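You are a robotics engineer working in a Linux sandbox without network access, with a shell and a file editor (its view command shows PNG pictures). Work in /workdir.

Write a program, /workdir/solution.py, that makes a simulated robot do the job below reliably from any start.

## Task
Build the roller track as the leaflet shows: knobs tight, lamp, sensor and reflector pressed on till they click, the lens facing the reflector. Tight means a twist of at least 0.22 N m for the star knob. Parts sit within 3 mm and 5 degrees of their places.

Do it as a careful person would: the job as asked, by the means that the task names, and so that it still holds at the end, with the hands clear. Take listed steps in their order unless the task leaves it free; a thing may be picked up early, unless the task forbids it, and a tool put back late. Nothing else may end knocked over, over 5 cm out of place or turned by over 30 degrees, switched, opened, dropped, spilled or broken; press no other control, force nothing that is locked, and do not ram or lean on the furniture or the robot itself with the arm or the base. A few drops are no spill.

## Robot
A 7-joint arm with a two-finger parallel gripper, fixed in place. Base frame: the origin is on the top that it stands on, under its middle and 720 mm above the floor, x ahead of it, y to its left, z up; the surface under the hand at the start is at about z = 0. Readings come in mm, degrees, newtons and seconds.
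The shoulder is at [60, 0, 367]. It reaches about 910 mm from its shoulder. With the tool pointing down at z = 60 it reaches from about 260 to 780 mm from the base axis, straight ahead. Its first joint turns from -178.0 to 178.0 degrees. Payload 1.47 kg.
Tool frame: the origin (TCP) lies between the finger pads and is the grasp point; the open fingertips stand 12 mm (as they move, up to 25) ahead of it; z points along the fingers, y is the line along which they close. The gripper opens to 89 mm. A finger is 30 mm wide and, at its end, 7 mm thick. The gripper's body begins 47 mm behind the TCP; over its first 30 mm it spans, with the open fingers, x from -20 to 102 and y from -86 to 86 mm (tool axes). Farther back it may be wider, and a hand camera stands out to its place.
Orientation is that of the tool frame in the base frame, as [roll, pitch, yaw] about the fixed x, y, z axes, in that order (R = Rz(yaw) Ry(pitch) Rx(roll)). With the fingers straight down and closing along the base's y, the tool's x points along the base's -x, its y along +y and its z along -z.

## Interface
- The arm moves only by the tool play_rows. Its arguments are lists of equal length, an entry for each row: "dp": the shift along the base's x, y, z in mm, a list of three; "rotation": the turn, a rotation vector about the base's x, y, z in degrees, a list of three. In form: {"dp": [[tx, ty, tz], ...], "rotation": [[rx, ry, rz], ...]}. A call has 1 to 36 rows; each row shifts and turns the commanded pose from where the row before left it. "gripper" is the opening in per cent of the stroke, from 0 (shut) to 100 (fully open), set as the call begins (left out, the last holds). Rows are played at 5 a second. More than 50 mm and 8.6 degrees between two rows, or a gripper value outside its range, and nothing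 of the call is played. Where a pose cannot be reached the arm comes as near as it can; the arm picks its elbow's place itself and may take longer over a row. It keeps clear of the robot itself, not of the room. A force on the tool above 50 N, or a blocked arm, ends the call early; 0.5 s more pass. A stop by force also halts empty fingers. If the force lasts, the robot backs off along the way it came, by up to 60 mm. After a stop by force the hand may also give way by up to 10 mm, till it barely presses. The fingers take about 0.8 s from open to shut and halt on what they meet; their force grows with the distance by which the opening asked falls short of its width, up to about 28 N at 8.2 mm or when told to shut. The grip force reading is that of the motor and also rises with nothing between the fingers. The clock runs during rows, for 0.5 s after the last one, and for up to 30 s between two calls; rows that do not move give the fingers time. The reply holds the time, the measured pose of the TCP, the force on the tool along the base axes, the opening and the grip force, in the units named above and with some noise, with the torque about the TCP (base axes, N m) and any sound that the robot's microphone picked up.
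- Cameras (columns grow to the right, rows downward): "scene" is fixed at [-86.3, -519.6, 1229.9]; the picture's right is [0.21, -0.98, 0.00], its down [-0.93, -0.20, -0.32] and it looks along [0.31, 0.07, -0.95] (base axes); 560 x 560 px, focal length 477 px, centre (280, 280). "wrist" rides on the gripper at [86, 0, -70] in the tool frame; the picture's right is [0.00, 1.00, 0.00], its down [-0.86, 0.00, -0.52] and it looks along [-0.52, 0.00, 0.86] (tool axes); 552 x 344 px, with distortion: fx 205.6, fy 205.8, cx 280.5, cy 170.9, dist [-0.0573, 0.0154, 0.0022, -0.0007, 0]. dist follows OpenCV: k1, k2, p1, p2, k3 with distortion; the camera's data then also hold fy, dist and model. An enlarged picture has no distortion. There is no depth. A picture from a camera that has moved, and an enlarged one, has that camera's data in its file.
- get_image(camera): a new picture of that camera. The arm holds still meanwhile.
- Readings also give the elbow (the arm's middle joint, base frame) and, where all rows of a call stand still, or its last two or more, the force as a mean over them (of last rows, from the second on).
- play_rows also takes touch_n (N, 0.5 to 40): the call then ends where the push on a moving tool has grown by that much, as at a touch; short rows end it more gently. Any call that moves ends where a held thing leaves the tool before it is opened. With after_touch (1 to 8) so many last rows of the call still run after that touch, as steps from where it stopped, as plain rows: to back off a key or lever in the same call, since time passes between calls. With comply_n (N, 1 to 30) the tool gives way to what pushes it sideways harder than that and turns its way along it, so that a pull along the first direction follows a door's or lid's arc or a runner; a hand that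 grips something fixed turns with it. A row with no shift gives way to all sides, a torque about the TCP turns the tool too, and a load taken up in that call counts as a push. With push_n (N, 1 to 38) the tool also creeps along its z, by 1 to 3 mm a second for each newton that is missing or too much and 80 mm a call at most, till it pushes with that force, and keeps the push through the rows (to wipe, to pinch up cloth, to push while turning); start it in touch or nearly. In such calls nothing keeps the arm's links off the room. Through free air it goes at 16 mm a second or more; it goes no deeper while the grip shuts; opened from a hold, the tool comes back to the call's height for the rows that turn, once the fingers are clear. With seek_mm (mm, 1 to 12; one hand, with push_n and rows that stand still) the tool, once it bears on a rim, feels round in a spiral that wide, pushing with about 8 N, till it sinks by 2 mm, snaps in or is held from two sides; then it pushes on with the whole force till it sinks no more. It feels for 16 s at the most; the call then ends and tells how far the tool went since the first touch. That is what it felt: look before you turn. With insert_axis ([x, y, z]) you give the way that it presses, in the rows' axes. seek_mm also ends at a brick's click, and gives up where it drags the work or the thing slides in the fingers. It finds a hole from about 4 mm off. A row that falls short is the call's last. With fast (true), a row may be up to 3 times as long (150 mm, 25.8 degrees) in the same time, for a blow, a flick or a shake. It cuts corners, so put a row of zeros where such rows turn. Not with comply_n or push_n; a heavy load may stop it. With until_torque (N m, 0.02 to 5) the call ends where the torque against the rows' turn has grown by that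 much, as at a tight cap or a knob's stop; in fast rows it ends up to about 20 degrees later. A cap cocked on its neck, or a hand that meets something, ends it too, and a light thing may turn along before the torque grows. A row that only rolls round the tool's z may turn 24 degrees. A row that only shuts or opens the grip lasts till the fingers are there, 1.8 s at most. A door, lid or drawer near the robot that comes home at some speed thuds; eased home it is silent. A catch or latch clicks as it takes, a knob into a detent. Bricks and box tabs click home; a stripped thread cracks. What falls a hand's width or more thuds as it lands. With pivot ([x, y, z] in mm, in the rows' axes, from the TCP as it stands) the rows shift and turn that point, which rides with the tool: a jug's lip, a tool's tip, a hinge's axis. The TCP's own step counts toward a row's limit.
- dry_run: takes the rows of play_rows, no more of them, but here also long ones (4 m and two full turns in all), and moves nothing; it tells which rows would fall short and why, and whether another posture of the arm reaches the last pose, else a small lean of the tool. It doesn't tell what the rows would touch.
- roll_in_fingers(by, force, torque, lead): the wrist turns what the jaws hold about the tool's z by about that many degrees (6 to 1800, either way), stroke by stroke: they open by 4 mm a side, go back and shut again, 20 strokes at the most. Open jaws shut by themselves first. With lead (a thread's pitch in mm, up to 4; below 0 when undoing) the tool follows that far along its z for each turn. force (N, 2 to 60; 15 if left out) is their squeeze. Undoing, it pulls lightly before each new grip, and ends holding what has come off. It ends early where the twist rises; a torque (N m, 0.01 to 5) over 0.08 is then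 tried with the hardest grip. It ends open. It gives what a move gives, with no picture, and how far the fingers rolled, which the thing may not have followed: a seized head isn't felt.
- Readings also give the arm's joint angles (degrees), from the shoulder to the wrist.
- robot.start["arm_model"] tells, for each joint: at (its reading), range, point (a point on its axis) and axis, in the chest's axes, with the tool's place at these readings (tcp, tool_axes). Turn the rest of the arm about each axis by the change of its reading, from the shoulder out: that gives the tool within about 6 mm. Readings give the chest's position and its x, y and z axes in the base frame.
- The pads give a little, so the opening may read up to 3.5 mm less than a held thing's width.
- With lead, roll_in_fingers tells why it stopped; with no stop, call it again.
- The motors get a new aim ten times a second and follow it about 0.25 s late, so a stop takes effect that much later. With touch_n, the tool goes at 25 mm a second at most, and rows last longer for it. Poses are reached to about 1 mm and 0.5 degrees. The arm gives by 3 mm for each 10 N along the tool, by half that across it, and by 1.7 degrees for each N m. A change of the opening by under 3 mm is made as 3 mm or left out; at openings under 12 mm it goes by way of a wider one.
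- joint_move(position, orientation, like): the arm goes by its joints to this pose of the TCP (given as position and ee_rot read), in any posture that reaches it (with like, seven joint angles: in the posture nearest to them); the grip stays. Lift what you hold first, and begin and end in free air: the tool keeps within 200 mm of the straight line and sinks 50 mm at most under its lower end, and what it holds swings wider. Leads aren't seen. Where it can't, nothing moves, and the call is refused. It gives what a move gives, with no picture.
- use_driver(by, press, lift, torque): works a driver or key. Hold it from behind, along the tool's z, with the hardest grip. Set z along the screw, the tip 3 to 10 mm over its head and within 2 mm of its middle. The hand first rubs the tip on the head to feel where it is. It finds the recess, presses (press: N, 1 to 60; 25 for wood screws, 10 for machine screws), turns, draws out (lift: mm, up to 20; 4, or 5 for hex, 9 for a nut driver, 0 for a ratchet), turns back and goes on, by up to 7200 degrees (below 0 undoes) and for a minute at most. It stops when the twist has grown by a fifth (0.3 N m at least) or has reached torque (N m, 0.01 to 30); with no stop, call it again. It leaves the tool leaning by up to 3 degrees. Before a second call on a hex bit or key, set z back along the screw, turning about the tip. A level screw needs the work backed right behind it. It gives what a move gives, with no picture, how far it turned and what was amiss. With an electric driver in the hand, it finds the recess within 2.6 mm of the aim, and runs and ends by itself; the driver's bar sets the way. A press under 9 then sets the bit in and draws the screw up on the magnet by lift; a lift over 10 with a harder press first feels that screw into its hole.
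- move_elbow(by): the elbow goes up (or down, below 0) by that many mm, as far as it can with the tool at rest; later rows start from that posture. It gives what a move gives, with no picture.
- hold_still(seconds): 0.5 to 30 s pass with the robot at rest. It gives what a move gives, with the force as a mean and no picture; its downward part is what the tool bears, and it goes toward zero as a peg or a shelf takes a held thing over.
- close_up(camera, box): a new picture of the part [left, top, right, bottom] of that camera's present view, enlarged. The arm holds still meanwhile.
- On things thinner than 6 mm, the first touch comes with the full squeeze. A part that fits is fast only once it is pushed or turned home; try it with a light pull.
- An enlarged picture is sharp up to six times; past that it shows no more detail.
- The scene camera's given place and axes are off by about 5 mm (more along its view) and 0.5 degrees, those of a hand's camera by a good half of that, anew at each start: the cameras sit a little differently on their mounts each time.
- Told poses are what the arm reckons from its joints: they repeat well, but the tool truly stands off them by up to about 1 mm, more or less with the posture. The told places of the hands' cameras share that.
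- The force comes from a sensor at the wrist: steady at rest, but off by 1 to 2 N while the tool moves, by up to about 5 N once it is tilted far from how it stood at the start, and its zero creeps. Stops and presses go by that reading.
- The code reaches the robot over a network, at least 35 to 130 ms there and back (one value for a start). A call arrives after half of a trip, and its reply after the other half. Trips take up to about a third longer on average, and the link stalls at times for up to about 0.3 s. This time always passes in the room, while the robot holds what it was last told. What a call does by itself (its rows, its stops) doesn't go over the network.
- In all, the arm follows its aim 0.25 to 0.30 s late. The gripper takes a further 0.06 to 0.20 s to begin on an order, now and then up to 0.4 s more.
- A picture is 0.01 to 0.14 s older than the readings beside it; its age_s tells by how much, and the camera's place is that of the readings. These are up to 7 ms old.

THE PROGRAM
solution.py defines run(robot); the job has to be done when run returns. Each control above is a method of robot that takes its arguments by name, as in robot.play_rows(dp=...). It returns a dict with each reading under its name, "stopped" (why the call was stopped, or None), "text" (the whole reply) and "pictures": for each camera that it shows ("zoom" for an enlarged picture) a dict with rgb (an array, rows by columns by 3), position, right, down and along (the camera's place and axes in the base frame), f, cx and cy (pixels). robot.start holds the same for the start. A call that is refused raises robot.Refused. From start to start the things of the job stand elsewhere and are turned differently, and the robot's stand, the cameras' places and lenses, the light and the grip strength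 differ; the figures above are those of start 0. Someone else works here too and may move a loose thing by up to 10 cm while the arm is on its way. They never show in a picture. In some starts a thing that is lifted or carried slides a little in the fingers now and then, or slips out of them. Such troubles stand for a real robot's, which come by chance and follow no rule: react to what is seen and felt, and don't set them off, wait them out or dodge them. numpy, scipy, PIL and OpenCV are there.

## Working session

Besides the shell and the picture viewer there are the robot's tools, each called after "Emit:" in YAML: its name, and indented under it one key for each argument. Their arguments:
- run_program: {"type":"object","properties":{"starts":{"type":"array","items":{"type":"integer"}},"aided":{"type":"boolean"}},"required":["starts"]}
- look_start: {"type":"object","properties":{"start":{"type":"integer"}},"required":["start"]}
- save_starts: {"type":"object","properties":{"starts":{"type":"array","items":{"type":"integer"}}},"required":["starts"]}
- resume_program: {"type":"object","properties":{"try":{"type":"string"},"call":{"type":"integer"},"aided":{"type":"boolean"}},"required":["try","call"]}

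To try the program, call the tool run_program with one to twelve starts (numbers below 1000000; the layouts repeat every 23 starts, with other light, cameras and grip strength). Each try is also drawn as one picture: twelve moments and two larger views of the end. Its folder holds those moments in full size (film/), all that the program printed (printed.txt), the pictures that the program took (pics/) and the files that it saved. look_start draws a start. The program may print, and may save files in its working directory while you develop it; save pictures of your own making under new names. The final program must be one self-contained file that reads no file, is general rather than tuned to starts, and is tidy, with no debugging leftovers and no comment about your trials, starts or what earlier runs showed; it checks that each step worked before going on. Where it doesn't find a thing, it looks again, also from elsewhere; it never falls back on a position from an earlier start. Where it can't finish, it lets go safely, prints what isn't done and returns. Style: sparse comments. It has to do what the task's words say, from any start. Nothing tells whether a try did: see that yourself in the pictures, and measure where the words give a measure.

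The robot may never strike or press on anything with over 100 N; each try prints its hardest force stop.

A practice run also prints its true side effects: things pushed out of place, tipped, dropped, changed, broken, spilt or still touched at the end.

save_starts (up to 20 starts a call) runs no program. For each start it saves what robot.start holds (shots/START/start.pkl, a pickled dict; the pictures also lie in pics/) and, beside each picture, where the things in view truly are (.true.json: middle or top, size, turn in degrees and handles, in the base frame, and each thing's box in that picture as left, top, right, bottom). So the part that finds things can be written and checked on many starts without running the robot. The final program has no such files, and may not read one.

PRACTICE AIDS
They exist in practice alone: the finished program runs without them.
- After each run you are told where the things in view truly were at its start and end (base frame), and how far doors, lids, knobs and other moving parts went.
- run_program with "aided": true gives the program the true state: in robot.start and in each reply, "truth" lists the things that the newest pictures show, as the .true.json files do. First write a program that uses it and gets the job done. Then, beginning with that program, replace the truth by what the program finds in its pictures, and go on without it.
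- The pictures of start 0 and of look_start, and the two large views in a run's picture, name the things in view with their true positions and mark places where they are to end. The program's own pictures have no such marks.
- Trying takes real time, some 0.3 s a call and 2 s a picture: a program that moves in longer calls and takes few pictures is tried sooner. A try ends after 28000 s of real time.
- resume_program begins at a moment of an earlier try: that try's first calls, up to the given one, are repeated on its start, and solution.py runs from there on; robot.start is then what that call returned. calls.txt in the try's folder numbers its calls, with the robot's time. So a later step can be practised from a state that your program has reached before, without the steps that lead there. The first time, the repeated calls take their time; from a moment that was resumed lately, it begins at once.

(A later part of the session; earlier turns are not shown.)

```bash
cd /workdir; cat src/e_arm.py src/z_dbg.py
```

```text
# ---------------------------------------------------------------- the arm

DOWN = np.diag([1.0, -1.0, -1.0])
STILL = [0.0, 0.0, 0.0]


class Kinematics:
    """The arm's joints, with the elbow kept upright."""

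    def __init__(self, start):
        model = start["arm_model"]
        chest = pose(start["chest position"], np.array(start["chest axes"]).T)
        self.at = np.array(model["at"])
        self.points = put(chest, model["point"])
        self.axes = unit(np.array(model["axis"]) @ chest[:3, :3].T)
        self.tool = chest @ pose(model["tcp"], np.array(model["tool_axes"]).T)
        self.limits = np.array(model["range"]) + np.outer([5, 5, 5, 4, 20, 5, 12], [1, -1])
        self.limits[3, 0] = 24
        self.shoulder = self.points[1]

    def forward(self, q):
        R, t, points, axes = np.eye(3), np.zeros(3), np.empty((7, 3)), np.empty((7, 3))
        for k in range(7):
            points[k], axes[k] = R @ self.points[k] + t, R @ self.axes[k]
            R = R @ turn(self.axes[k], q[k] - self.at[k])
            t = points[k] - R @ self.points[k]
        return pose(t, R) @ self.tool, points, axes

    def may_reach(self, T):
        wrist = T[:3, 3] - 247 * T[:3, 2] - self.shoulder
        return norm(wrist - 76 * unit(wrist - (wrist @ T[:3, 2]) * T[:3, 2])) < 655

    def solve(self, T, seed=None):
        """The joint angles for a pose, or None."""
        if seed is None:
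            wrist = T[:3, 3] - 247 * T[:3, 2] - self.shoulder
            bend = np.degrees(np.arccos(np.clip((norm(wrist) - 76) / 660, 0.2, 0.97)))
            lift = 85 - bend - np.degrees(np.arcsin(unit(wrist)[2]))
            spin = wrap(heading(wrist) - heading(T[:3, 0]))
            q = np.array([heading(wrist), lift, 0, 2 * bend + 10, 0, max(170 - lift - 2 * bend, 25), spin])
        else:
            q = np.array(seed, float)
        for _ in range(25):
            now, points, axes = self.forward(q)
            R = T[:3, :3] @ now[:3, :3].T
            error = np.r_[(T[:3, 3] - now[:3, 3]) / 300, (R - R.T)[[2, 0, 1], [1, 2, 0]] / 2]
            if np.abs(error).max() < 1e-3:
                if seed is None:
                    q[6] = wrap(q[6])
                return q if np.all((q > self.limits[:, 0]) & (q < self.limits[:, 1])) and np.trace(R) > 2 else None
            J = np.r_[np.cross(axes, now[:3, 3] - points).T / 300, axes.T]
            J[:, 2] *= 0.15
            step = J.T @ np.linalg.solve(J @ J.T + 1e-4 * np.eye(6), error)
            step[2] *= 0.15
            q += np.degrees(step) * min(1, 0.4 / np.abs(step).max())
        return None

    def polar(self, T, roll):
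        """Bearing, radius, height, lean (two angles) and the spin nearest to the last joint's angle."""
        p = T[:3, 3] - self.shoulder * [1, 1, 0]
        R = turn(Z, -heading(p)) @ T[:3, :3]
        lean = unit(np.cross(-Z, R[:, 2])) * angle(-Z, R[:, 2])
        spin = -heading(Rotation.from_rotvec(-lean, degrees=True).apply(R[:, 0]))
        return np.array([heading(p), norm(p[:2]), p[2], lean[0], lean[1], roll + wrap(spin - roll)])

    def from_polar(self, bearing, radius, height, lean_x, lean_y, spin):
        lean = Rotation.from_rotvec([lean_x, lean_y, 0], degrees=True).as_matrix()
        return flat(*self.shoulder[:2], 0, bearing) @ pose((radius, 0, height), lean @ turn(Z, -spin) @ DOWN)

    def perch(self, bearing, spin):
        """A pose high over the table, with the upper arm about upright."""
        return self.from_polar(bearing, 430, 380, 0, 0, spin)


def between(A, B, share):
    R = Rotation.from_rotvec(rotvec(B @ inv(A)) * share, degrees=True).as_matrix()
    return pose(A[:3, 3] + share * (B[:3, 3] - A[:3, 3]), R @ A[:3, :3])


def row_count(A, B, step):
    return max(norm(B[:3, 3] - A[:3, 3]) / step, norm(rotvec(B @ inv(A))) / 8.0)


class Arm:
    def __init__(self, robot):
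        self.robot = robot
        self.state = robot.start
        self.kin = Kinematics(robot.start)
        self.mount = np.eye(4)
        self.table = np.zeros(3)
        self.camera = View(robot.start["pictures"]["wrist"])
        self.camera_place = inv(self.T) @ self.camera.told
        self.sounds = []

    @property
    def T(self):
        return pose(self.state["position"], Rotation.from_euler("xyz", self.state["ee_rot"], degrees=True).as_matrix())

    @property
    def joints(self):
        return np.array(self.state["joint angles"])

    @property
    def is_wound(self):
        return abs(self.joints[2]) > 55 or abs(self.joints[4]) > 115

    @property
    def width(self):
        return self.state["grip_width"]

    @property
    def twist(self):
        """The clockwise twist that the hand gives."""
        return self.state["torque"][2]

    @property
    def force(self):
        return np.array(self.state.get("mean force", self.state["contact_force"]), float)

    def call(self, name, **arguments):
        self.state = getattr(self.robot, name)(**arguments)
        self.sounds += [str(self.state["heard"])] if "heard" in self.state else []
        trace(self, name, arguments)
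        return self.state["stopped"]

    def rows(self, shifts, turns=None, opening=None, **options):
        """Plays rows, in as many calls as they need; gives the reason of a stop."""
        shifts = np.array(shifts, float).reshape(-1, 3)
        turns = np.zeros_like(shifts) if turns is None else np.array(turns, float)
        if opening is not None:
            options["gripper"] = float(np.clip(100 * opening / STROKE, 0, 100))
        for k in np.array_split(np.arange(len(shifts)), (len(shifts) + 35) // 36):
            if self.call("play_rows", dp=shifts[k].tolist(), rotation=turns[k].tolist(), **options):
                break
        return self.state["stopped"]

    def steps(self, path, step, start=None):
        """Rows along the poses, starting and ending gently."""
        path = [self.T if start is None else start, *path]
        marks = np.cumsum([0] + [row_count(a, b, step) + 1e-6 for a, b in zip(path, path[1:])])
        count = int(np.ceil(marks[-1]))
        pace = np.ones(count) if count < 3 else np.r_[0.4, np.ones(count), 0.4]
        poses = [path[0]]
        for mark in np.cumsum(pace) / pace.sum() * marks[-1]:
            k = min(np.searchsorted(marks, mark), len(path) - 1)
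            poses.append(between(path[k - 1], path[k], (mark - marks[k - 1]) / (marks[k] - marks[k - 1])))
        return ([b[:3, 3] - a[:3, 3] for a, b in zip(poses, poses[1:])],
                [rotvec(b @ inv(a)) for a, b in zip(poses, poses[1:])])

    def follow(self, path, step=40, **options):
        return self.rows(*self.steps(path, step), **options)

    def push(self, force, rows=6, **options):
        return self.rows([STILL] * rows, push_n=force, insert_axis=[0, 0, -1], **options)

    def swivel(self, point, degrees, step, sink=0.0, **options):
        """Turns the tool clockwise about the vertical through a point."""
        count = int(abs(degrees) / step - 0.01) + 1
        poses = [flat(*point[:2], -sink * k, -degrees * k) @ flat(*-point[:2]) @ self.T for k in np.linspace(0, 1, count + 1)]
        return self.rows(np.diff([T[:3, 3] for T in poses], axis=0), [-Z * degrees / count] * count, **options)

    def grip(self, opening):
        self.rows([STILL], opening=opening)

    def wait(self, seconds=0.5):
        self.call("hold_still", seconds=seconds)

    def reposture(self, T):
        """Swings the joints to the plain posture for a pose, in stages if it won't go at once."""
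        for stages in (1, 2, 4):
            with contextlib.suppress(self.robot.Refused):
                for q in np.linspace(self.joints, self.kin.solve(T), stages + 1)[1:]:
                    stage = self.kin.forward(q)[0]
                    self.call("joint_move", position=stage[:3, 3].tolist(), like=q.tolist(),
                              orientation=Rotation.from_matrix(stage[:3, :3]).as_euler("xyz", degrees=True).tolist())
                return

    def picture(self, box):
        picture = self.robot.close_up(camera="wrist", box=[int(b) for b in box])["pictures"]["zoom"]
        view = View(picture, self.mount, self.T, round(self.width))
        view.table = self.table
        record(picture, self)
        return view

    def look(self, points):
        """An enlarged picture that takes in the points, as far as the camera sees them."""
        self.camera.told = self.T @ self.camera_place
        size = self.camera.size
        pixels = np.clip(self.camera.project(points), 0, size)
        low, high = pixels.min(0), pixels.max(0)
        half = np.minimum(np.maximum((high - low) / 2 + 8, 30), (170, 130))
        half = np.minimum(np.maximum(half, half[::-1] * 0.7), size / 2)
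        middle = np.clip((low + high) / 2, half, size - half)
        return self.picture([*(middle - half), *(middle + half)])
import pickle, time
SHOTS = []
JOB = []
SHORT = False
LOG = None
def log(*a):
    global LOG
    if LOG is None: LOG = open('log.txt', 'w')
    print(*a, file=LOG, flush=True)
def record(picture, arm):
    p = dict(picture); p['tool'] = arm.T; p['width'] = round(arm.width); p['mount'] = arm.mount.copy(); p['table'] = arm.table.copy(); p['t'] = arm.state['t']; p['truth'] = getattr(arm.robot, 'truth', None); p['held'] = JOB and JOB[0].held and (JOB[0].held.kind, JOB[0].in_hand)
    log(f'    # picture {len(SHOTS)}')
    SHOTS.append(p)
def trace(arm, name, a):
    r = arm.state
    o = {k: (round(v, 1) if isinstance(v, float) else v) for k, v in a.items() if k not in ('dp', 'rotation', 'like', 'position', 'orientation')}
    d = np.round(np.sum(a['dp'], 0), 1).tolist() if 'dp' in a else ''
    extra = {k: v for k, v in r.items() if k not in ('stopped', 'text', 't', 'position', 'ee_rot', 'contact_force', 'torque', 'grip_width', 'gripper_force', 'joint angles', 'elbow', "joints allow a turn about the tool's z of", 'chest position', 'chest axes', 'truth', 'pictures', 'mean force', 'stops so far')}
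    log(f"    . {r['t']} {name[:5]} {d} {o} p{r['position']} r{r['ee_rot']} F{r.get('mean force', r['contact_force'])} T{r['torque']} w{r['grip_width']}/{r['gripper_force']} q{np.round(r['joint angles']).astype(int).tolist()} {r['stopped'] or ''} {extra or ''}".replace(', ', ' '))
def dump():
    pickle.dump([p | dict(rgb=cv2.imencode('.webp', p['rgb'], [cv2.IMWRITE_WEBP_QUALITY, 101])[1]) for p in SHOTS], open('shots.pkl', 'wb'))
SHOWN = []
def show(v, items, blockers=()):
    im = v.rgb.copy()
    for shape, T in items:
        eye = put(inv(T), v.eye); P, _, _, _, _, con = shape.outline(eye, 6 * norm(eye - shape.centre) / v.f); P = put(T, P)
        ok = ~v.hidden(P, blockers) & v.shows(P)
        for (a, b), c in zip(v.project(P[ok]), con[ok]):
            cv2.circle(im, (int(a * 16), int(b * 16)), 14, (0, 255, 0) if c else (255, 0, 255), -1, cv2.LINE_AA, 4)
    cv2.imwrite(f'fit{len(SHOTS) - 1:03d}.jpg', im[..., ::-1])
class Counted:
    truth = None
    def __init__(self, robot, n=0): self.r, self.n, self.start, self.Refused = robot, n, robot.start, robot.Refused
    def __getattr__(self, name):
        def f(**a):
            self.n += 1
            if self.n > 1500: raise RuntimeError('too many calls')
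            r = getattr(self.r, name)(**a); self.truth = r.get('truth')
            return r
        return f
def checkpoint(job, k):
    w = job.world; views, clear = w.ground.chart.views, w.ground.chart.clear; w.ground.chart.views = w.ground.chart.clear = []
    d = dict(k=k, calls=job.arm.robot.n, frame=w.frame, ground=w.ground.__dict__ | dict(chart=w.ground.chart.__dict__), fixtures=[(b is LEAFLET_BULK, T) for b, T in w.fixtures[1:] if b is not WALL],
             things=[(t.kind, t.T, t.fitted) for t in w.things], mount=job.arm.mount, table=job.arm.table, start=job.arm.robot.start,
             steps=[w.things.index(s.thing) if s.thing else None for s in job.steps])
    pickle.dump(d, open(f'state{k:02d}.pkl', 'wb')); log(f'STEP {k} {job.steps[k].kind if k < 16 else "end"} calls {job.arm.robot.n} t {job.arm.state["t"]}')
    w.ground.chart.views, w.ground.chart.clear = views, clear
def restore(robot, path):
    d = pickle.load(open(path, 'rb')); r = Counted(robot, d['calls']); r.start = d['start']; job = Job(r)
    job.arm.mount[:] = d['mount']; job.arm.table[:] = d['table']; job.arm.wait()
    job.world = world_from(d, job.kin)
    for s, k in zip(job.steps, d['steps']): s.thing = None if k is None else job.world.things[k]
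    return job
def world_from(d, kin=None):
    g = Ground.__new__(Ground); g.__dict__ = dict(d['ground']); g.chart = Chart.__new__(Chart); g.chart.__dict__ = d['ground']['chart']
    w = World(kin or Kinematics(d['start']), d['frame'], g, [(LEAFLET_BULK if l else TRAY_BULK, T) for l, T in d['fixtures']] + [(WALL, T) for l, T in d['fixtures'][:1] if l])
    for kind, T, fitted in d['things']:
        w.things.append(Thing(kind, T)); w.things[-1].fitted = fitted
    return w
RESUME = None
INJECT = {}
_move = Job.move
_rng = np.random.default_rng()
def _inject(self, path, step, **o):
    if self.held and step == 32 and len(path) > 2 and INJECT.get(self.held.kind, 0) > 0 and _rng.random() < INJECT[self.held.kind]:
        INJECT[self.held.kind] -= 1 if INJECT[self.held.kind] >= 1 else 0.2
        k = _rng.integers(1, len(path)); log('INJECT', self.held.kind, k, len(path))
        _move(self, path[:k], step)
        self.arm.follow(path[k:k + 4], step, opening=self.arm.width + 14)
        self.arm.grip(0)
        self.check_grip()
    _move(self, path, step, **o)
Job.move = _inject
def run(robot):
    import traceback
    job = restore(robot, RESUME) if RESUME else Job(Counted(robot))
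    JOB.append(job)
    try:
        job.build()
    except Exception as e:
        log(traceback.format_exc()); print('FAILED', repr(e)[:200], sum(bool(s.thing) for s in job.steps))
    try: job.finish()
    except Exception: log(traceback.format_exc())
    dump()
```

```bash
cd /workdir; cat src/f_plan.py
```

```text
# ---------------------------------------------------------------- planning

BACK_OFF = 75.0
REGRIP, DRAG, RIGHTING = 6.0, 7.0, 25.0  # the costs of setting a part down anew, of dragging it, and of each turn toward upright
ROUGH = 11.0
STEEPEST = 58.0


class Hold:
    """Where the pads take a part: a point, the line across (or the axis of a round piece), the width there,
    and how far the fingertips pass that point. A hold with a max_tilt is good for fitting the part.
    Its style is "flat", "round", "rough" (the part may turn as the fingers shut) or "scrape" (they slide on the table)."""

    def __init__(self, centre, line, width, bites, cost=0.0, max_tilt=-1, style="flat"):
        self.centre, self.line, self.width = np.array(centre, float), line, width
        self.bites, self.cost, self.max_tilt, self.style = bites, cost, max_tilt, style
        self.least = 8 if style == "rough" else 0.6 * width
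        self.floor = -2 if style == "scrape" else 1.9


ROLLER_HOLDS = [Hold((x, 0, 0), X, 30, (11, 8, 5.5), abs(x) / 10, 30 if abs(x) < 30 else -1, "round")
                for x in (0, 15, -15, 32, -32, 47, -47)]
HOLDS = {
    "steel roller": ROLLER_HOLDS,
    "brake roller": ROLLER_HOLDS,
    "guide rail": [Hold((x, -20, 14), Y, 4, (5, 2, -1), abs(x) / 12, -1 if x else 0) for x in (0, 25, -25, 50, -50)]
    + [Hold((x, 12, 1.5), Z, 3, (8, 4), abs(x) / 12) for x in (0, 40, -40)]
    + [Hold((x, 0, 3), Y, 44, (8, 4), 2 + abs(x) / 12) for x in (0, 30, -30)]
    + [Hold((x, 0, 5.5), unit((0, 4, -1)), 45.4, [1.3], 5 + abs(x) / 12, style="scrape") for x in (0, 30, -30)],
    "star knob": [Hold((0, 0, 28), Z, 30, (6, 3, 0.5), 0, 24, "round"), Hold((0, 0, 24), Z, 30, (12, 6), 0.5, style="round"),
                  Hold((0, 0, 9), Z, 16, (6, 3), style="round")],
    "end stop": [Hold((x, 0, 30), Y, 24, (16, 10, 4, 0), abs(x) / 10, -1 if x else 0) for x in (0, 20, -20, 42, -42)]
    + [Hold((x, 0, 22.5), Z, 45, (8, 4), 1) for x in (15, -15)],
    "reflector": [Hold((0, 0.1, 41), Y, 9, (15, 11, 7, 3), 0, 0), Hold((0, 0, 36), X, 30, (12, 7, 3), 1),
                  Hold((0, 0, 40), Z, 26, (12, 7), 2.5, style="round")],
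    "light sensor": [Hold((0, 0, 38), X, 22, (18, 13, 8, 3), 0, 0), Hold((0, 1.8, 33), Y, 35, (12, 7, 3), 1),
                     Hold((0, 0, 36), Z, 30, (12, 7), 2.5, style="round")],
    "signal lamp": [Hold((0, 0, 28), Z, 30, (10, 7, 4), 0, 0, "round")],
}
SYMMETRY = {"steel roller": 180, "brake roller": 180, "end stop": 180, "star knob": 15, "signal lamp": 15}


def rough_holds(thing, yaw):
    """Holds across the top of a small part's outline, for where it lies wedged."""
    if thing.is_long:
        return
    points = part_points(thing.kind, True)
    depths = (points @ thing.T[2, :3]).max() - points @ thing.T[2, :3]
    for way, depth in itertools.product(yaw + np.arange(0, 180, 15), (26, 19, 13, 8)):
        axes = thing.T[:3, :3].T @ turn(Z, way)
        top = points[depths < depth] @ axes
        low, high = top.min(0), top.max(0)
        yield Hold(axes @ (low + high) / 2, axes[:, 0], high[0] - low[0], [depth / 2], ROUGH + (26 - depth) / 3, style="rough")


def crowding(gap):
    return 8 / gap - 1 if gap > 0.7 else np.inf


def strain(q):
    """The cost of a posture with the wrist nearly straight, where the arm winds itself up, or with the elbow shut."""
    return 2 * ramp(q[5], 22, -8) + ramp(q[3], 171, 177) + max(0, abs(q[6]) - 130) / 30


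def tool_poses(kind, in_hand, place):
    """The tool's poses that put a held part at a place."""
    in_hand = unrolled(in_hand, -Z) if "roller" in kind else in_hand
    return [place @ flat(0, 0, 0, yaw) @ inv(in_hand) for yaw in range(0, 360, SYMMETRY.get(kind, 360))]


class Grasp:
    """The tool's pose and opening for taking a part, and the rest on which the part can then be set down."""

    def __init__(self, T, hold, opening, in_hand, direct, rest, lift, cost):
        self.T, self.hold, self.opening, self.in_hand = T, hold, opening, in_hand
        self.direct, self.rest, self.lift, self.cost = direct, rest, lift, cost

    @property
    def above(self):
        return shifted(self.T, -BACK_OFF * self.T[:3, 2])


class World:
    """What is known of the table, and which moves it allows."""

    def __init__(self, kin, frame, ground, fixtures):
        self.kin, self.frame, self.ground = kin, frame, ground
        self.fixtures = [(STAND, np.eye(4))] + fixtures
        self.things = []

    @property
    def middle(self):
        return put(self.frame, (40, 0, 0))

    def bodies(self, *without):
        return [(FRAME_BULK, self.frame), *self.fixtures] + [(t.bulk, t.T) for t in self.things if t not in without]

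    def loose(self, kind=None):
        return [t for t in self.things if not t.fitted and kind in (None, t.kind)]

    def in_frame(self, thing):
        return clearance(thing.points, [(FRAME_SPACE, self.frame)], 1) < 0

    def missing(self, kind):
        return KINDS[kind].count - sum(t.kind == kind for t in self.things)

    def masks(self):
        return [body for body in self.fixtures if body[0] is not TRAY_BULK]

    def lookalikes(self, kind, *without):
        """The pieces of known things that have a kind's colours."""
        tones = KINDS[kind].tones.replace("white", "steel").split()
        return [(s, t.T) for t in self.things if t not in without for s in t.shape.solids if s.tone.replace("white", "steel") in tones]

    def search(self, views, kind, centre, half, count, *without):
        """Where parts of a kind may lie, best first. Known things are blanked out, unless that leaves nothing clear."""
        found, alike = [], self.lookalikes(kind, *without)
        for masks in [alike, []] if alike else [[]]:
            chart = Chart(views, centre, half, 3 if half < 250 else 4, self.masks() + masks)
            found += search(chart, kind, self.bodies(*without), count, self.ground.holds(chart.xy))
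            if any(t.score > KINDS[kind].clear for t in found):
                break
        return sorted(found, key=lambda t: -t.score)

    def intrusion(self, points):
        """How deep the points reach into things that have no name."""
        return max(0.0, (self.ground.chart.at(self.ground.clutter, points) - points[:, 2]).max())

    def posture(self, T, seed=None):
        q = self.kin.solve(T, seed) if self.kin.may_reach(T) else None
        if q is None:
            return None
        forearm = np.linspace(*self.kin.forward(q)[1][[3, 5]], 8)
        return q if clearance(forearm, self.fixtures[1:], 70) > 65 else None

    def elbow_room(self, T):
        return clearance(T[None, :3, 3], [body for body in self.fixtures if body[0] is WALL], 300)

    def reaches(self, *poses):
        return all(self.posture(T) is not None for T in poses)

    def is_free(self, T, opening=STROKE):
        return self.reaches(T) and clearance(put(T, hand_points(opening, False)), self.bodies(), 20) >= 20

    def viewpoints(self, point):
        """Tool poses and openings with which the camera sees a point from three sides."""
        offset = point - self.kin.shoulder
        for spins in ((-115, -70, -160), (0, 35, -35), (115, 70, 160)):
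            for side, spin, lean, distance in itertools.product((0, 20, -20), spins, (0, 18, -18, 34, 48), (140, 200)):
                T = self.kin.from_polar(heading(offset), norm(offset[:2]), point[2], side, -lean, spin) @ pose((25, 0, -distance))
                in_sight = clearance(np.linspace(put(T, CAMERA), point, 20)[:-3], self.masks(), 8) >= 8
                if opening := in_sight and next((w for w in (STROKE, 20) if self.is_free(T, w)), None):
                    yield T, opening
                    break

    def stances(self, thing, worst):
        """Rows of (cost, hold, tool axes, lean, slide along the pads, whether good for fitting, rest), cheapest first."""
        rows, axes, level = [], thing.T[:3, :3], thing.rest[1]
        for hold in [*HOLDS[thing.kind], *rough_holds(thing, heading(self.frame[:3, 0]))]:
            line, leans, tilts = axes @ hold.line, range(-36, 37, 6), range(-180, 180, 6)
            slides = (0, 4, -4, 8, -8, 12, -12) if level else [0] if thing.is_long else (0, 7, -7)
            if hold.style == "rough":
                across, leans, tilts = [(line, 0), (-line, 0)], (0, 12, -12), range(-48, 49, 12)
                slides = (0, 4, -4, 8, -8, 12, -12)
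            elif hold.style == "round" and abs(line[2]) > 0.7:
                across = [(axes @ turn(Z, a) @ Y, 0.06 * abs(wrap(a, 60)) * (thing.kind == "star knob")) for a in range(0, 360, 15)]
                leans = range(-18, 19, 6)
            elif hold.style == "round":
                across = [(s * turn(line, a) @ unit(np.cross(line, Z)), abs(a) / 12) for a in range(-32, 33, 8) for s in (1, -1)]
                leans = [0]
            else:
                across = [(line, 0), (-line, 0)] * int(abs(line[2]) < 0.7)
                leans = [0] if hold.style == "scrape" else leans
            for (y, cost), tilt in itertools.product(across, tilts):
                z = -Z if hold.style == "rough" else unit(np.cross(y, np.cross(y, axes @ (Z + 0.001 * X))))
                R = np.c_[np.cross(y, z), y, z] @ turn(Y, tilt)
                slant = angle(R[:, 2], -Z + y[2] * y)
                if slant > STEEPEST:
                    continue
                reach = {"rough": 0, "scrape": STEEPEST + 7}.get(hold.style, STEEPEST)
                rests = [rest for rest in KINDS[thing.kind].rests if reach and angle(R[:, 2] @ axes, rest[0]) < reach]
                rest = min(rests + [(-axes[2], level + 0.01)], key=lambda rest: rest[1])
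                cost += hold.cost + slant / 10 + RIGHTING * rest[1] + 4 * abs(y @ axes @ rest[0]) * (level > 0)
                for lean, slide in itertools.product(leans, slides) if cost < worst else ():
                    fits = abs(tilt) <= hold.max_tilt and not slide
                    extra = abs(lean) / 5 + (lean / 12) ** 2 + abs(slide) / 4 + REGRIP * (not fits)
                    rows.append((cost + extra, hold, R, lean, slide, fits, rest))
        return sorted(rows, key=lambda row: row[0])

    def grasp(self, thing, target=None, ignore=(), near=None, worst=36.0):
        """The best way to take a thing; direct if it can be fitted at the target in that grip."""
        bodies = [b for b in self.bodies(thing, *ignore) if norm(put(b[1], b[0].centre) - thing.centre) < b[0].radius + 380]
        best, seats = None, {}
        worst += RIGHTING * thing.rest[1]
        for cost, hold, R, lean, slide, fits, rest in self.stances(thing, worst):
            if cost >= worst:
                break
            square, hand = pose(put(thing.T, hold.centre), R), hand_points(round(hold.width))
            if near is not None:
                cost += min(angle(R[:, 0], near[:3, 0]) / 100, 0.8)
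            for bite in hold.bites:
                offset = pose((slide, 0, bite - tip_depth(hold.width)))
                T, in_hand = square @ pose(R=turn(X, lean)) @ offset, inv(square @ offset) @ thing.T
                total = cost + (hold.bites[0] - bite) / 4 + 5 * sum(row_count(T, failed, 10) < 1.5 for failed in thing.failed)
                if total >= worst or not self.kin.may_reach(T):
                    continue
                shut = put(T, hand)
                if shut[:, 2].min() < hold.floor or total + crowding(clearance(shut[::5], bodies, 8)) >= worst:
                    continue
                drop = max(0, 1.9 - put(tool_poses(thing.kind, in_hand, resting(thing.kind, rest[0]))[0], hand)[:, 2].min())
                if drop > 6 or clearance(hand_points(round(hold.width) + 9), [(thing.shape, in_hand)], 2) < 1.4:
                    continue
                total += drop / 2
                direct = fits and target is not None
                if direct:
                    key = id(hold), bite, *(in_hand[:3, :3] @ hold.line if hold.style == "round" else in_hand.ravel()).round(2)
                    if key not in seats:
                        seats[key] = self.seating(thing, in_hand, hold.width, target)[0]
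                    direct, total = seats[key] < REGRIP, total + min(seats[key], REGRIP)
                fit_cost, opening = self.entry(thing, T, hold.width, bodies, worst - total) if total < worst else (0, None)
                if opening is None:
                    continue
                q = self.posture(T)
                if q is None or self.posture(shifted(T, -BACK_OFF * T[:3, 2]), q) is None:
                    break
                lift_cost, lift = self.exit(thing, T, shut, q, bodies, 0.15 * (hold.style == "rough"))
                total += fit_cost + lift_cost + strain(q) + min(self.intrusion(shut), 80) / 10
                if total < worst:
                    worst, best = total, Grasp(T, hold, opening, in_hand, direct, rest, lift, total)
        return best

    def entry(self, thing, T, width, bodies, worst):
        """The cost and the opening with which the fingers get down round a thing."""
        best = worst, None
        shut = clearance(put(T, hand_points(round(width))), bodies, 8)
        for spare in (22, 32, 14, 9) if crowding(shut) < worst else ():
            opening = round(width + spare)
            points = swept(put(T, hand_points(opening)), -T[:3, 2], [0, 7, 16, 30, 50, BACK_OFF])
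            own = clearance(points[points[:, 2] < 120], [(thing.bulk, thing.T)], 8)
            cost = 0.5 * crowding(own + 1) + (spare != 22) * 0.1
            if cost < best[0]:
                cost += crowding(clearance(points, bodies, shut))
                best = min(best, (cost, opening), key=lambda pair: pair[0])
        return best

    def exit(self, thing, T, hand, q, bodies, give):
        """The cost and the two shifts of the lift: where something is close over or beside the part, it first moves aside."""
        body = thing.points + give * (thing.centre - thing.points)
        body = body[gaps(body, bodies, 1) > 0]  # a peg may stand in it
        points, best = np.vstack([hand[::2], body]), (np.inf, None)
        needed = clearance(points, bodies, 2) - 1
        for aside in [9 * Z] + [9 * Z + turn(Z, yaw) @ X * distance for distance in (4, 10, 18, 32) for yaw in range(0, 360, 45)]:
            cost = norm(aside[:2]) / 16
            if cost < best[0] - 0.3 and clearance(swept(points, aside, (0.25, 0.5, 0.75, 1)), bodies, 2) >= needed:
                gap = clearance(swept(points + aside, Z, np.arange(3, 58, 3)), bodies, 7)
                cost += crowding(gap + 1) if gap > 0 else 7 - 6 * gap if gap > -1.8 else np.inf
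                top = aside + (BACK_OFF - 9) * Z
                if cost < best[0] and (raised := self.posture(shifted(T, top), q)) is not None:
                    best = min(best, (cost + 3 * ramp(raised[3], 171, 177), (aside, top)), key=lambda pair: pair[0])
        return best

    def fingertips(self, thing):
        """The tool's poses with the shut fingertips on top of a thing, the most upright first."""
        bodies, hand, body, poses = self.bodies(thing), hand_points(0), thing.points, []
        offsets = np.outer((0, 25, -25, 50, -50), X) if thing.is_long else np.outer((0, 17, -17), Z)
        if thing.kind == "guide rail" and thing.is_upright:
            offsets = [(0, 12, 0), (0, 18, 0), (50, 14, 0), (-50, 14, 0)]
        leans = [(0, 0), *itertools.product((15, 30, 42), range(0, 360, 45))]
        for (lean, swing), offset, yaw in itertools.product(leans, offsets, (90, 270, 0, 180)):
            spot = put(thing.T, thing.shape.centre + offset)
            spot[2] = body[norm((body - spot)[:, :2]) < 14, 2].max(initial=3)
            R = turn(turn(Z, swing) @ X, lean) @ turn(Z, heading(thing.T[:3, 0]) + yaw) @ DOWN
            T = pose(spot, R) @ pose((0, 0, -tip_depth(0)))
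            T = shifted(T, Z * (spot[2] - put(T, hand)[:, 2].min()))
            if clearance(swept(put(T, hand), Z, range(0, 51, 10)), bodies, 4) > 3 and self.reaches(T, shifted(T, 50 * Z)):
                poses.append(T)
                if len(poses) > 15:
                    break
        return poses

    def drag(self, thing, target, worst):
        """The tool's pose and the shift that best drag a thing to where it is easier to grip, or None.
        Rubber clings and small things topple or roll, so for them that is a last resort."""
        bodies, body, best = self.bodies(thing), thing.points, None
        price = DRAG * (1 + (thing.kind == "brake roller") + 2 * (not thing.is_long)) + 4 * thing.drags
        if body[:, 2].min() > 9 or worst < price + 1:
            return None
        needed, starts = clearance(body, bodies, 1) - 2, self.fingertips(thing)
        along, square = heading(thing.T[:3, 0]), heading(self.frame[:3, 0])
        for yaw in [along, along + 180, *(square + np.arange(0, 360, 30))]:
            if thing.is_long and thing.kind != "guide rail" and abs(wrap(yaw - along, 180)) > 3:
                continue
            for shift in np.outer((25, 45, 70, 100), turn(Z, yaw) @ X):
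                cost, moved = price + norm(shift) / 40, Thing(thing.kind, shifted(thing.T, shift))
                if cost >= worst or clearance(swept(body, shift, np.linspace(0.1, 1, 16)), bodies, 1) < needed:
                    break
                T = next((T for T in starts if self.reaches(shifted(T, shift), shifted(T, shift + 50 * Z))
                          and clearance(swept(put(T, hand_points(0)), shift, np.linspace(0, 1, 8)), bodies, 4) > 3), None)
                if T is None or not self.ground.holds(moved.points).all():
                    break
                if grasp := self.grasp(moved, target, [thing], worst=min(worst - cost, 18)):
                    worst, best = cost + max(grasp.cost - RIGHTING * thing.rest[1], 0) - 0.3, (T, shift)
        return best

    def obstacle(self, thing, target, worst):
        """The loose neighbour whose removal would make a thing much easier to take, or None."""
        body = thing.points
        apart = {other: clearance(body, [(other.bulk, other.T)], 70) for other in self.loose() if other is not thing}
        for other in sorted(apart, key=apart.get)[:3] if worst > 20 else ():
            if apart[other] < 70 and self.grasp(thing, target, [other], worst=min(worst - 14, 12)) and self.grasp(other, worst=14):
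                return other
        return None

    def seat_cost(self, thing, T, width):
        """How hard it is for the hand to come down to a pose and let go there, and the last joint's angle."""
        q = self.posture(T)
        above = None if q is None else self.posture(shifted(T, 45 * Z), q)
        if above is None:
            return np.inf, 0
        points = swept(put(T, hand_points(round(width) + 10)), Z, [0, 12, 30])
        cramped = ramp(np.minimum(above - self.kin.limits[:, 0], self.kin.limits[:, 1] - above)[:6].min(), 3, 0)
        return crowding(1 + clearance(points, self.bodies(thing), 7)) / 3 + 1.5 * cramped, q[6]

    def seating(self, thing, in_hand, width, target, near=None):
        """The cost and the tool's pose for fitting a held part at the target; the cost is infinite if it can't be."""
        if thing.kind == "star knob":
            T, span = self.stroke(thing, in_hand, target)
            return (240 / span - 1) / 2 if span else np.inf, T
        rows = []
        for T in tool_poses(thing.kind, in_hand, target):
            cost, roll = self.seat_cost(thing, T, width)
            rows.append((cost + max(0, abs(roll) - 110) / 30 + (0 if near is None else abs(roll - near) / 150), T))
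        return min(rows, key=lambda row: row[0])

    def stroke(self, knob, in_hand, target):
        """The tool's pose at which the longest clockwise stroke on a knob begins, and that stroke's angle."""
        poses = tool_poses(knob.kind, in_hand, target)[::-1]
        step = 360 // len(poses)
        free = [self.seat_cost(knob, T, 34)[0] < 2 for T in poses] * 2
        runs = [(free[k:k + len(poses)] + [False]).index(False) - 1 for k in range(len(poses))]
        first = int(np.argmax(runs))
        span = int(np.clip(runs[first] * step // 60 * 60, 0, 240))
        return poses[(first + (runs[first] - span // step) // 2) % len(poses)], span

    def parking(self, thing, in_hand, grasp):
        """The tool's pose that sets a held part down on the bare table, where it is easy to take, and the part's; or None."""
        chart, bodies = self.ground.chart, self.bodies(thing)
        free = (self.ground.clutter == 0) & (self.ground.top > 0) & ~chart.covered(bodies, [2, 15, 30, TOP - 2, 80], 4)
        free &= ~chart.covered([(FRAME_SPACE, self.frame)], [TOP + 2], 4)
        room = cv2.distanceTransform(free.astype("u1"), cv2.DIST_L2, 3) * chart.cell
        spots = chart.xy[::2, ::2][room[::2, ::2] > 30]
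        outward, is_lying = spots - self.kin.shoulder[:2], grasp.rest[1] > 0
        handy = ((norm(spots - thing.centre[:2]) + norm(spots - self.frame[:2, 3])) / 300
                 + np.clip(np.abs(norm(outward) - 470 - 30 * is_lying) - 130 + 90 * is_lying, 0, None) / 15)
        rest = resting(thing.kind, grasp.rest[0])
        half = np.abs(put(rest, thing.shape.vertices)[:, :2]).max(0)
        spine = np.outer(np.linspace(-1, 1, 9), half - half.min())
        rows = []
        for yaw in range(0, 360, 15):
            least = chart.at(room, spots[:, None] + spine @ turn(Z, yaw)[:2, :2].T).min(1) - half.min()
            cost = handy + np.clip(60 - least, 0, None) / 8 + 4 * np.clip(unit(outward) @ turn(Z, yaw)[:2] @ rest[:3, 2], 0, 1)
            rows += [(cost[k], flat(*spots[k], 0, yaw) @ rest) for k in np.argsort(cost)[:900:10] if least[k] > 12]
        best, awkward = (np.inf, None), list(thing.bad_places)
        for cost, place in sorted(rows, key=lambda row: row[0]):
            if cost >= best[0] or len(awkward) > 40:
                break
            if any(norm((place - other)[:3, 3]) < 50 and norm(rotvec(place @ inv(other))) < 25 for other in awkward):
                continue
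            T = tool_poses(thing.kind, in_hand, place)[0]
            q = self.posture(T)
            if q is None or self.posture(shifted(T, BACK_OFF * Z), q) is None or self.posture(T @ pose((0, 0, -BACK_OFF)), q) is None:
                continue
            hand = put(T, hand_points(round(grasp.hold.width) + 20, False))
            points = np.vstack([swept(hand, Z, [0, 30, BACK_OFF]), swept(hand, -T[:3, 2], [30, BACK_OFF])])
            cost += 3 * crowding(clearance(points, bodies, 20) / 2.5) + abs(q[6]) / 150 + 3 * strain(q) + self.intrusion(hand) / 10
            if cost < best[0] - 0.2:
                if self.grasp(Thing(thing.kind, place), ignore=[thing], worst=5 - 5 * is_lying) is None:
                    awkward.append(place)
                    cost += 20
                best = min(best, (cost, (T, place)), key=lambda row: row[0])
        return best[1]

    def route(self, start, roll, goal, load, bodies):
        """The lowest clear path round the shoulder between two poses, for the load's points (tool frame), or None."""
        q = self.kin.solve(goal)
        if q is None:
            return None
        a, b = self.kin.polar(start, roll), self.kin.polar(goal, q[6])

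        def margins(poses):
            points = np.vstack([put(T, load) for T in poses])
            return np.array([min(clearance(points, bodies, 16), points[:, 2].min(), 16 - self.intrusion(points) / 4),
                             clearance(points, [body for body in bodies if body[0] is LEAFLET_BULK], 45)])

        needed = np.minimum(margins([start]), margins([goal])) - 1.5
        ways = [(0, 0), *itertools.product((120, 150, 190, 240, 300, 350, 410), (0, 1))]
        for berth, (height, bulge) in itertools.product((45, 14), ways):
            knots = [a, a.copy(), (a + b) / 2, b.copy(), b]
            for knot in knots[1:4]:
                knot[2] = max(knot[2], height)
            if bulge:
                knots[2][[1, 3, 4]] = 420, 0, 0
            line = [a]
            for u, v in zip(knots, knots[1:]):
                count = np.abs((v - u) * [np.radians(max(u[1], v[1])), 1, 1, 3, 3, 2.5]).max() / 24
                line += list(np.linspace(u, v, int(np.ceil(count)) + 1)[1:])
            poses = [self.kin.from_polar(*x) for x in line[1:]] or [goal]
            if np.any(margins(poses) < np.minimum(needed, (16, berth))):
                continue
            seed = q
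            for T in poses[:0:-2]:
                seed = self.posture(T, seed * [1, 1, 0, 1, 1, 1, 1])
                if seed is None and (seed := self.posture(T)) is None:
                    break
            else:
                return poses
        return None
```

```bash
cd /workdir; sed -n 1,320p src/g_job.py
```

```text
# ---------------------------------------------------------------- the job

class Step:
    """A part's place on the frame, the height over it at which the part begins to go on, and at which it then rests."""

    def __init__(self, kind, place, lead_in, rest=0):
        self.kind, self.place, self.lead_in, self.rest = kind, place, lead_in, rest
        self.thing = None

    def holds(self, T):
        """Whether a part at a pose (in the frame's axes) is on this place, fastened or not."""
        offset, centre, period = inv(self.place) @ T, SHAPES[self.kind].centre, SYMMETRY.get(self.kind, 360)
        shift = put(offset, centre) - centre
        askew = max(angle(offset[:3, 2], Z), abs(wrap(heading(offset[:3, 0]), period)) * (period > 15))
        return norm(shift[:2]) < 3 and -3 < shift[2] < self.rest + 3 and askew < 5


def leaflet_steps():
    return ([Step("steel roller", flat(u, 0, TOP - 8, 90), 23) for u in SLOTS[:5]]
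            + [Step("brake roller", flat(SLOTS[5], 0, TOP - 8, 90), 23)]
            + [Step("guide rail", flat(0, 80, TOP), 16), Step("guide rail", flat(0, -80, TOP, 180), 16)]
            + [Step("star knob", flat(u, v, TOP + 3), 13, THREAD) for u, v in STUDS]
            + [Step("end stop", flat(PIN_U, 0, TOP, 90), 26),
               Step("reflector", flat(PEG_U, SIDE_V, TOP, 180), 15, 1),
               Step("light sensor", flat(PEG_U, -SIDE_V, TOP), 15, 1),
               Step("signal lamp", flat(SOCKET_U, SIDE_V, TOP), 12, 1)])


THREAD = 6.2  # mm, at one turn each
TIGHT = 0.22  # N m
CLICKING = ("reflector", "light sensor", "signal lamp")
FACINGS = (0, 25, -25, 90, 180, 270)
NUDGES = [(0, 0), (0, 0), (1.5, 0), (-1.5, 0), (0, 1.5), (0, -1.5)]


class Trouble(Exception):
    """A step didn't go as it should."""


class Job:
    def __init__(self, robot):
        self.arm = Arm(robot)
        self.kin = self.arm.kin
        self.steps = leaflet_steps()
        self.world = None
        self.held = self.grasp = self.in_hand = None
        self.focus = self.arm.T[:3, 3]
        self.offsets = itertools.cycle((0, 15, -8))
        self.unfound = 0

    # ------------------------------------------------------------ looking

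    def wide_views(self):
        width, height = self.arm.camera.size
        self.arm.wait()
        return [self.arm.picture((left, 0, left + 0.58 * width, 0.58 * height)) for left in (0, 0.42 * width)]

    def sweep(self, centre):
        """Wide pictures from high stops round the shoulder, with the camera first to one side and then to the other."""
        arm, views = self.arm, []
        bearing = np.clip(heading(centre - self.kin.shoulder), -90, 25) + next(self.offsets)
        stops = [self.kin.perch(bearing + b, 90) for b in (75, 45, 15, -15, -42)]
        stops += [self.kin.perch(bearing + b, -90) for b in (-45, -15, 15, 45, 75)]
        if self.world:
            self.travel(stops[0], STROKE)
        else:
            arm.follow([shifted(arm.T, Z * (400 - arm.T[2, 3]))], opening=STROKE)
        for stop in stops:
            arm.reposture(stop)
            views += self.wide_views()
        return views

    def frame_views(self):
        """Close views of the frame from all sides."""
        arm, world, views = self.arm, self.world, []
        goals = [world.frame @ flat(u, 0, 170, yaw) @ pose(R=DOWN) for u, yaw in ((100, 90), (100, 0), (-40, 270), (-80, 180))]
        for goal in sorted((T for T in goals if world.posture(T) is not None), key=lambda T: world.posture(T)[6]):
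            self.travel(goal, STROKE)
            arm.wait()
            views.append(arm.picture(np.tile(arm.camera.size, 2) * [0.19, 0, 0.81, 0.62]))
        return views

    def survey(self):
        arm = self.arm
        scene = View(arm.robot.start["pictures"]["scene"])
        blue = np.argwhere(scene.rgb[..., 2] > 1.5 * scene.rgb[..., 0] + 10)[:, ::-1]
        guesses = [np.median(scene.on_level(blue, TOP), 0)] if len(blue) > 50 else []
        for centre in guesses + [self.kin.from_polar(b, 400, 0, 0, 0, 0)[:3, 3] for b in (-30, -90, 25)]:
            views = self.sweep(centre)
            arm.table[:] = table_colour(views, centre)
            frame = find_frame(views, centre)
            if frame is not None:
                break
        else:
            raise Trouble("the frame isn't in sight")
        ground = Ground(views, frame)
        self.world = world = World(self.kin, frame, ground, find_fixtures(ground, frame))
        chart = Chart(views, world.middle, 640, 3, world.masks())
        for kind in KINDS:
            world.things += find_parts(chart, ground, kind, world.bodies())
        ground.explain(world.bodies())
        close = nearest_views(views, FRAME, frame, []) + self.frame_views()
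        world.frame = calibrate(close, frame, 4, blockers=[(t.shape, t.T) for t in world.things])[0]
        log("  frame", world.frame[:2, 3], heading(world.frame[:3, 0]))
        self.hunt(views, world.middle, 640)

    def hunt(self, views, centre, half):
        """Looks for the missing parts in pictures of a region, and examines what may be one."""
        world = self.world
        for kind in filter(world.missing, KINDS):
            tried = []
            for thing in world.search(views, kind, centre, half, world.missing(kind) + 3):
                if world.missing(kind) and thing.score > 0.15 and all(norm(thing.centre - t.centre) > 20 for t in world.things + tried):
                    tried.append(thing)
                    world.things.append(thing)
                    self.examine(thing)
        world.ground.explain(world.bodies())
        log("  known", [(t.kind.split()[-1], *t.centre.round().astype(int).tolist(), round(heading(t.T[:3, 0])), round(float(t.score), 2)) for t in world.loose()])

    def update(self, views, centre, half):
        """Brings the loose things up to date with new pictures of a region."""
        world = self.world
        for thing in world.loose():
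            others = world.bodies(thing)
            if sum(shown(view, thing.shape, thing.T, others) > 0.7 for view in views) > 1:
                seen = match(views, thing.kind, [thing.T], others, 5)
                log(f"  check {thing.kind} {seen.centre.round()} score {seen.score:.2f}")
                if seen.score < 0.3:
                    world.things.remove(thing)
        self.hunt(views, centre, half)

    def look_round(self, place, step):
        """Looks at what has changed round a place, and over the whole table for a part that is newly missed or now needed."""
        world, offset, views = self.world, (place - self.kin.shoulder)[:2], []
        for spin in np.array([80, -80]) * (1 if self.arm.joints[6] > 0 else -1):
            stops = (self.kin.from_polar(heading(offset), np.clip(norm(offset), 340, limit), 320, 0, 0, spin) for limit in (580, 500, 420))
            self.travel(next(filter(world.is_free, stops), self.kin.perch(heading(offset), spin)), STROKE)
            views += self.wide_views()
        self.update(views, place, 300)
        if sum(map(world.missing, KINDS)) > self.unfound or (step and not world.loose(step.kind)):
            self.update(self.sweep(world.middle), world.middle, 640)
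        self.unfound = sum(map(world.missing, KINDS))

    def examine(self, thing):
        """Finds out from three sides how a thing lies. If it isn't there, it counts as missing."""
        arm, world, views, reach = self.arm, self.world, [], thing.shape.radius + 25
        thing.sure = False
        for T, opening in list(world.viewpoints(thing.centre))[::1 if arm.joints[6] < 0 else -1]:
            self.travel(T, opening)
            arm.wait()
            views.append(arm.look(thing.centre + corners((-reach, reach), (-reach, reach), [0])))
        found = world.search(views, thing.kind, thing.centre, reach + 35, 2, thing) if views else []
        thing.sure = bool(found) and found[0].score > min(KINDS[thing.kind].clear, 0.42)
        if thing.sure:
            thing.T, thing.score = found[0].T, found[0].score
        else:
            world.things.remove(thing)
        log(f"  examined {thing.kind} {thing.centre.round(1)} up {thing.T[2, :3].round(2)} yaw {heading(thing.T[:3, 0]):.0f} {[round(float(t.score), 2) for t in found]}")
        for view in views: show(view, [(thing.shape, thing.T)])  #dbg
        return thing.sure

    def make_sure(self, thing):
        if not thing.sure and not self.examine(thing):
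            raise Trouble(f"the {thing.kind} isn't where it was")

    def close_view(self, thing):
        self.arm.wait()
        return self.arm.look(put(thing.T, swept(thing.shape.vertices, X, [-12, 12])))

    def sight(self, thing):
        """Updates a loose thing's pose from close by; tells whether it was clearly seen."""
        view = self.close_view(thing)
        yaws = {"star knob": (0, 30), "reflector": FACINGS, "light sensor": FACINGS}.get(thing.kind, [0]) if thing.is_upright else [0]
        seen = match([view], thing.kind, [thing.T @ flat(0, 0, 0, yaw) for yaw in yaws], self.world.bodies(thing), 7)
        log(f"  sight {thing.kind} {seen.centre.round(1)} moved {untwist(inv(thing.T) @ seen.T).round(1)} score {seen.score:.2f}")
        show(view, [(thing.shape, seen.T)])
        if seen.score > KINDS[thing.kind].clear:
            thing.T = seen.T
        return seen.score > KINDS[thing.kind].clear

    def inspect(self):
        """Updates the held part's pose in the hand; it may have slid between the pads."""
        arm, thing = self.arm, self.held
        arm.wait()
        self.check_grip()
        thing.T = T = arm.T @ self.in_hand
        if self.grasp.hold.style == "rough":
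            return
        view = arm.look(put(T, swept(thing.shape.vertices, Z, [-8, 8])))
        about = pose(put(T, self.grasp.hold.centre), arm.T[:3, :3])

        def tried(guess, spread, reach, doubt):
            found, quality, _ = fit([view], thing.shape, guess, spread, reach, about=about)
            return quality * np.sqrt(agreement([view], thing.shape, found)) - doubt, found

        fits = [tried(T, [2, 0.8, 1.5, 0, 2 * thing.is_long, 0.4], 3, 0), tried(T, [4, 0.8, 4, 0, 6, 0.4], 6, 0.07),
                tried(T, [6, 0.8, 8, 0, 12, 0.4], 12, 0.12)]
        if max(score for score, _ in fits) < 0.42:
            slides = range(-48, 49, 12) if thing.is_long else (0, 12, -12)
            view = arm.look(swept(put(T, thing.shape.vertices), arm.T[:3, 0], slides))
            fits += [tried(about @ twist([x, 0, z, 0, pitch, 0]) @ inv(about) @ T, [5, 0.8, 5, 0, 7, 0.4], 7, 0.2)
                     for x, z, pitch in itertools.product(slides, (0, 9), range(-45, 46, 15))]
        found = max(fits, key=lambda row: row[0])[1]
        log(f"  hand#{len(SHOTS) - 1} H{int(np.argmax([f[0] for f in fits]))} {' '.join(map(str, untwist(inv(about) @ found @ inv(T) @ about)[[0, 1, 2, 4]].round(1)))} {max(f[0] for f in fits):.2f}")
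        show(view, [(thing.shape, found)])
        slide = untwist(inv(about) @ found @ inv(T) @ about) * [1, 0, 1, 0, 1, 0]
        thing.T = about @ twist(slide) @ inv(about) @ T
        self.in_hand = inv(arm.T) @ thing.T

    def confirm(self, step, views):
        """Checks that a fitted part sits in its place; if it doesn't, it counts as loose again."""
        world, thing = self.world, step.thing
        others = world.bodies(thing)
        views = nearest_views(views, thing.shape, thing.T, others, 2)
        yaws, spread = ((0, 20, 40), 15) if thing.kind == "star knob" else ([0], 2)
        fits = [fit(views, thing.shape, thing.T @ flat(0, 0, 0, yaw), [2, 2, 0, 0, 0, spread], 3, others) for yaw in yaws]
        T, quality, _ = max(fits, key=lambda row: row[1])
        tones = agreement(views, thing.shape, T, others) if views else 0
        log(f"  confirm {thing.kind} off {untwist(inv(thing.T) @ T).round(1)} quality {quality:.2f} tones {tones:.2f}")
        for view in views[:len(views) == 1]: show(view, [(thing.shape, T)])  #dbg
        if quality * np.sqrt(tones) > 0.3 and step.holds(inv(world.frame) @ T):
            return
        self.focus = thing.centre
        if not self.examine(thing) or not step.holds(inv(world.frame) @ thing.T):
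            step.thing, thing.fitted = None, False
            raise Trouble(f"the {step.kind} doesn't sit in its place")

    # ------------------------------------------------------------ moving

    def is_lost(self):
        return self.held and self.arm.width < 0.65 * self.grasp.hold.least

    def check_grip(self):
        if self.is_lost():
            self.focus = self.arm.T[:3, 3]
            raise Trouble(f"the {self.held.kind} slipped out")

    def move(self, path, step, **options):
        """A move through free air."""
        stop = self.arm.follow(path, step, **options)
        self.check_grip()
        if stop:
            raise Trouble(stop)

    def cross(self, goal, opening):
        """Goes to a pose by a clear way; tells whether it got there."""
        arm = self.arm
        load = hand_points(round(max(arm.width, opening or 0)), False)
        if self.held:
            load = np.vstack([load, put(self.in_hand, part_points(self.held.kind))])
        path = self.world.route(arm.T, arm.joints[6], goal, load, self.world.bodies(self.held))
        if path is None:
            return False
        self.move(path, 32 if self.held else 42, opening=opening)
        if (25 if arm.joints[3] < 165 else 10) < abs(arm.joints[2]) < 80 and goal[2, 3] < 300:
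            arm.call("move_elbow", by=200)
        return row_count(arm.T, goal, 20) < 0.3

    def unwind(self, goal, opening):
        """Brings the joints back to their plain posture, high up and far from the wall."""
        arm, kin = self.arm, self.kin
        bearing, *_, spin = kin.polar(arm.T, arm.joints[6])
        bearing = min(np.arange(-110, 71, 10), key=lambda b: abs(b - bearing) - 3 * self.world.elbow_room(kin.perch(b, 0)))
        self.cross(kin.perch(bearing, np.clip(spin, -150, 150)), opening)
        if arm.T[2, 3] < 280:
            self.move([shifted(arm.T, Z * (330 - arm.T[2, 3]))], 25)
        log("  unwind", arm.joints.round())
        arm.reposture(kin.perch(bearing, np.clip(wrap(kin.polar(goal, 0)[5]), -120, 120)))
        self.check_grip()

    def travel(self, goal, opening=None):
        if self.arm.is_wound or not self.cross(goal, opening) or self.arm.is_wound:
            self.unwind(goal, opening)
            if not self.cross(goal, opening):
                raise Trouble("the arm finds no way")

    def drag(self, thing, T, shift):
        """Presses the shut fingertips on a thing and draws it along the table."""
        arm, before = self.arm, thing.T
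        self.travel(shifted(T, 50 * Z), 0)
        thing.sure = self.sight(thing)
        self.make_sure(thing)
        T = shifted(T, thing.centre - put(before, thing.shape.centre))
        self.travel(shifted(T, 50 * Z), 0)
        thing.sure, thing.drags = False, thing.drags + 1
        if arm.follow([shifted(T, 15 * Z), shifted(T, -8 * Z)], 8, touch_n=3) and arm.T[2, 3] - T[2, 3] < 4:
            count = int(norm(shift) / 4)
            arm.push(9, 4)
            arm.rows([shift / count] * count, push_n=9, insert_axis=[0, 0, -1], touch_n=28)
            thing.T = shifted(thing.T, (arm.T - T)[:3, 3] * [1, 1, 0])
        self.move([shifted(arm.T, 50 * Z)], 12)

    def make_room(self, thing, target):
        """Where a thing is hard to grip, drags it clear or takes a neighbour away."""
        world = self.world
        for _ in range(3):
            self.make_sure(thing)
            grasp = world.grasp(thing, target)
            cost = grasp.cost - RIGHTING * thing.rest[1] if grasp else 40
            if drag := world.drag(thing, target, cost):
                log(f"  drag {thing.kind} cost {cost:.1f} by {drag[1].round()}")
                self.drag(thing, *drag)
            elif other := world.obstacle(thing, target, cost):
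                log(f"  obstacle {other.kind} for {thing.kind} cost {cost:.1f}")
                self.pick(other)
                self.park()
            else:
                break

    def approach(self, thing, target):
        """Brings the open hand over a thing; gives the grasp."""
        arm, doubts = self.arm, 0
        self.focus = thing.centre
        self.make_room(thing, target)
        for looks in range(6):
            self.make_sure(thing)
            grasp = self.world.grasp(thing, target, near=arm.T)
            if grasp is None:
                thing.sure = False
                raise Trouble(f"there is no way to grip the {thing.kind}")
```

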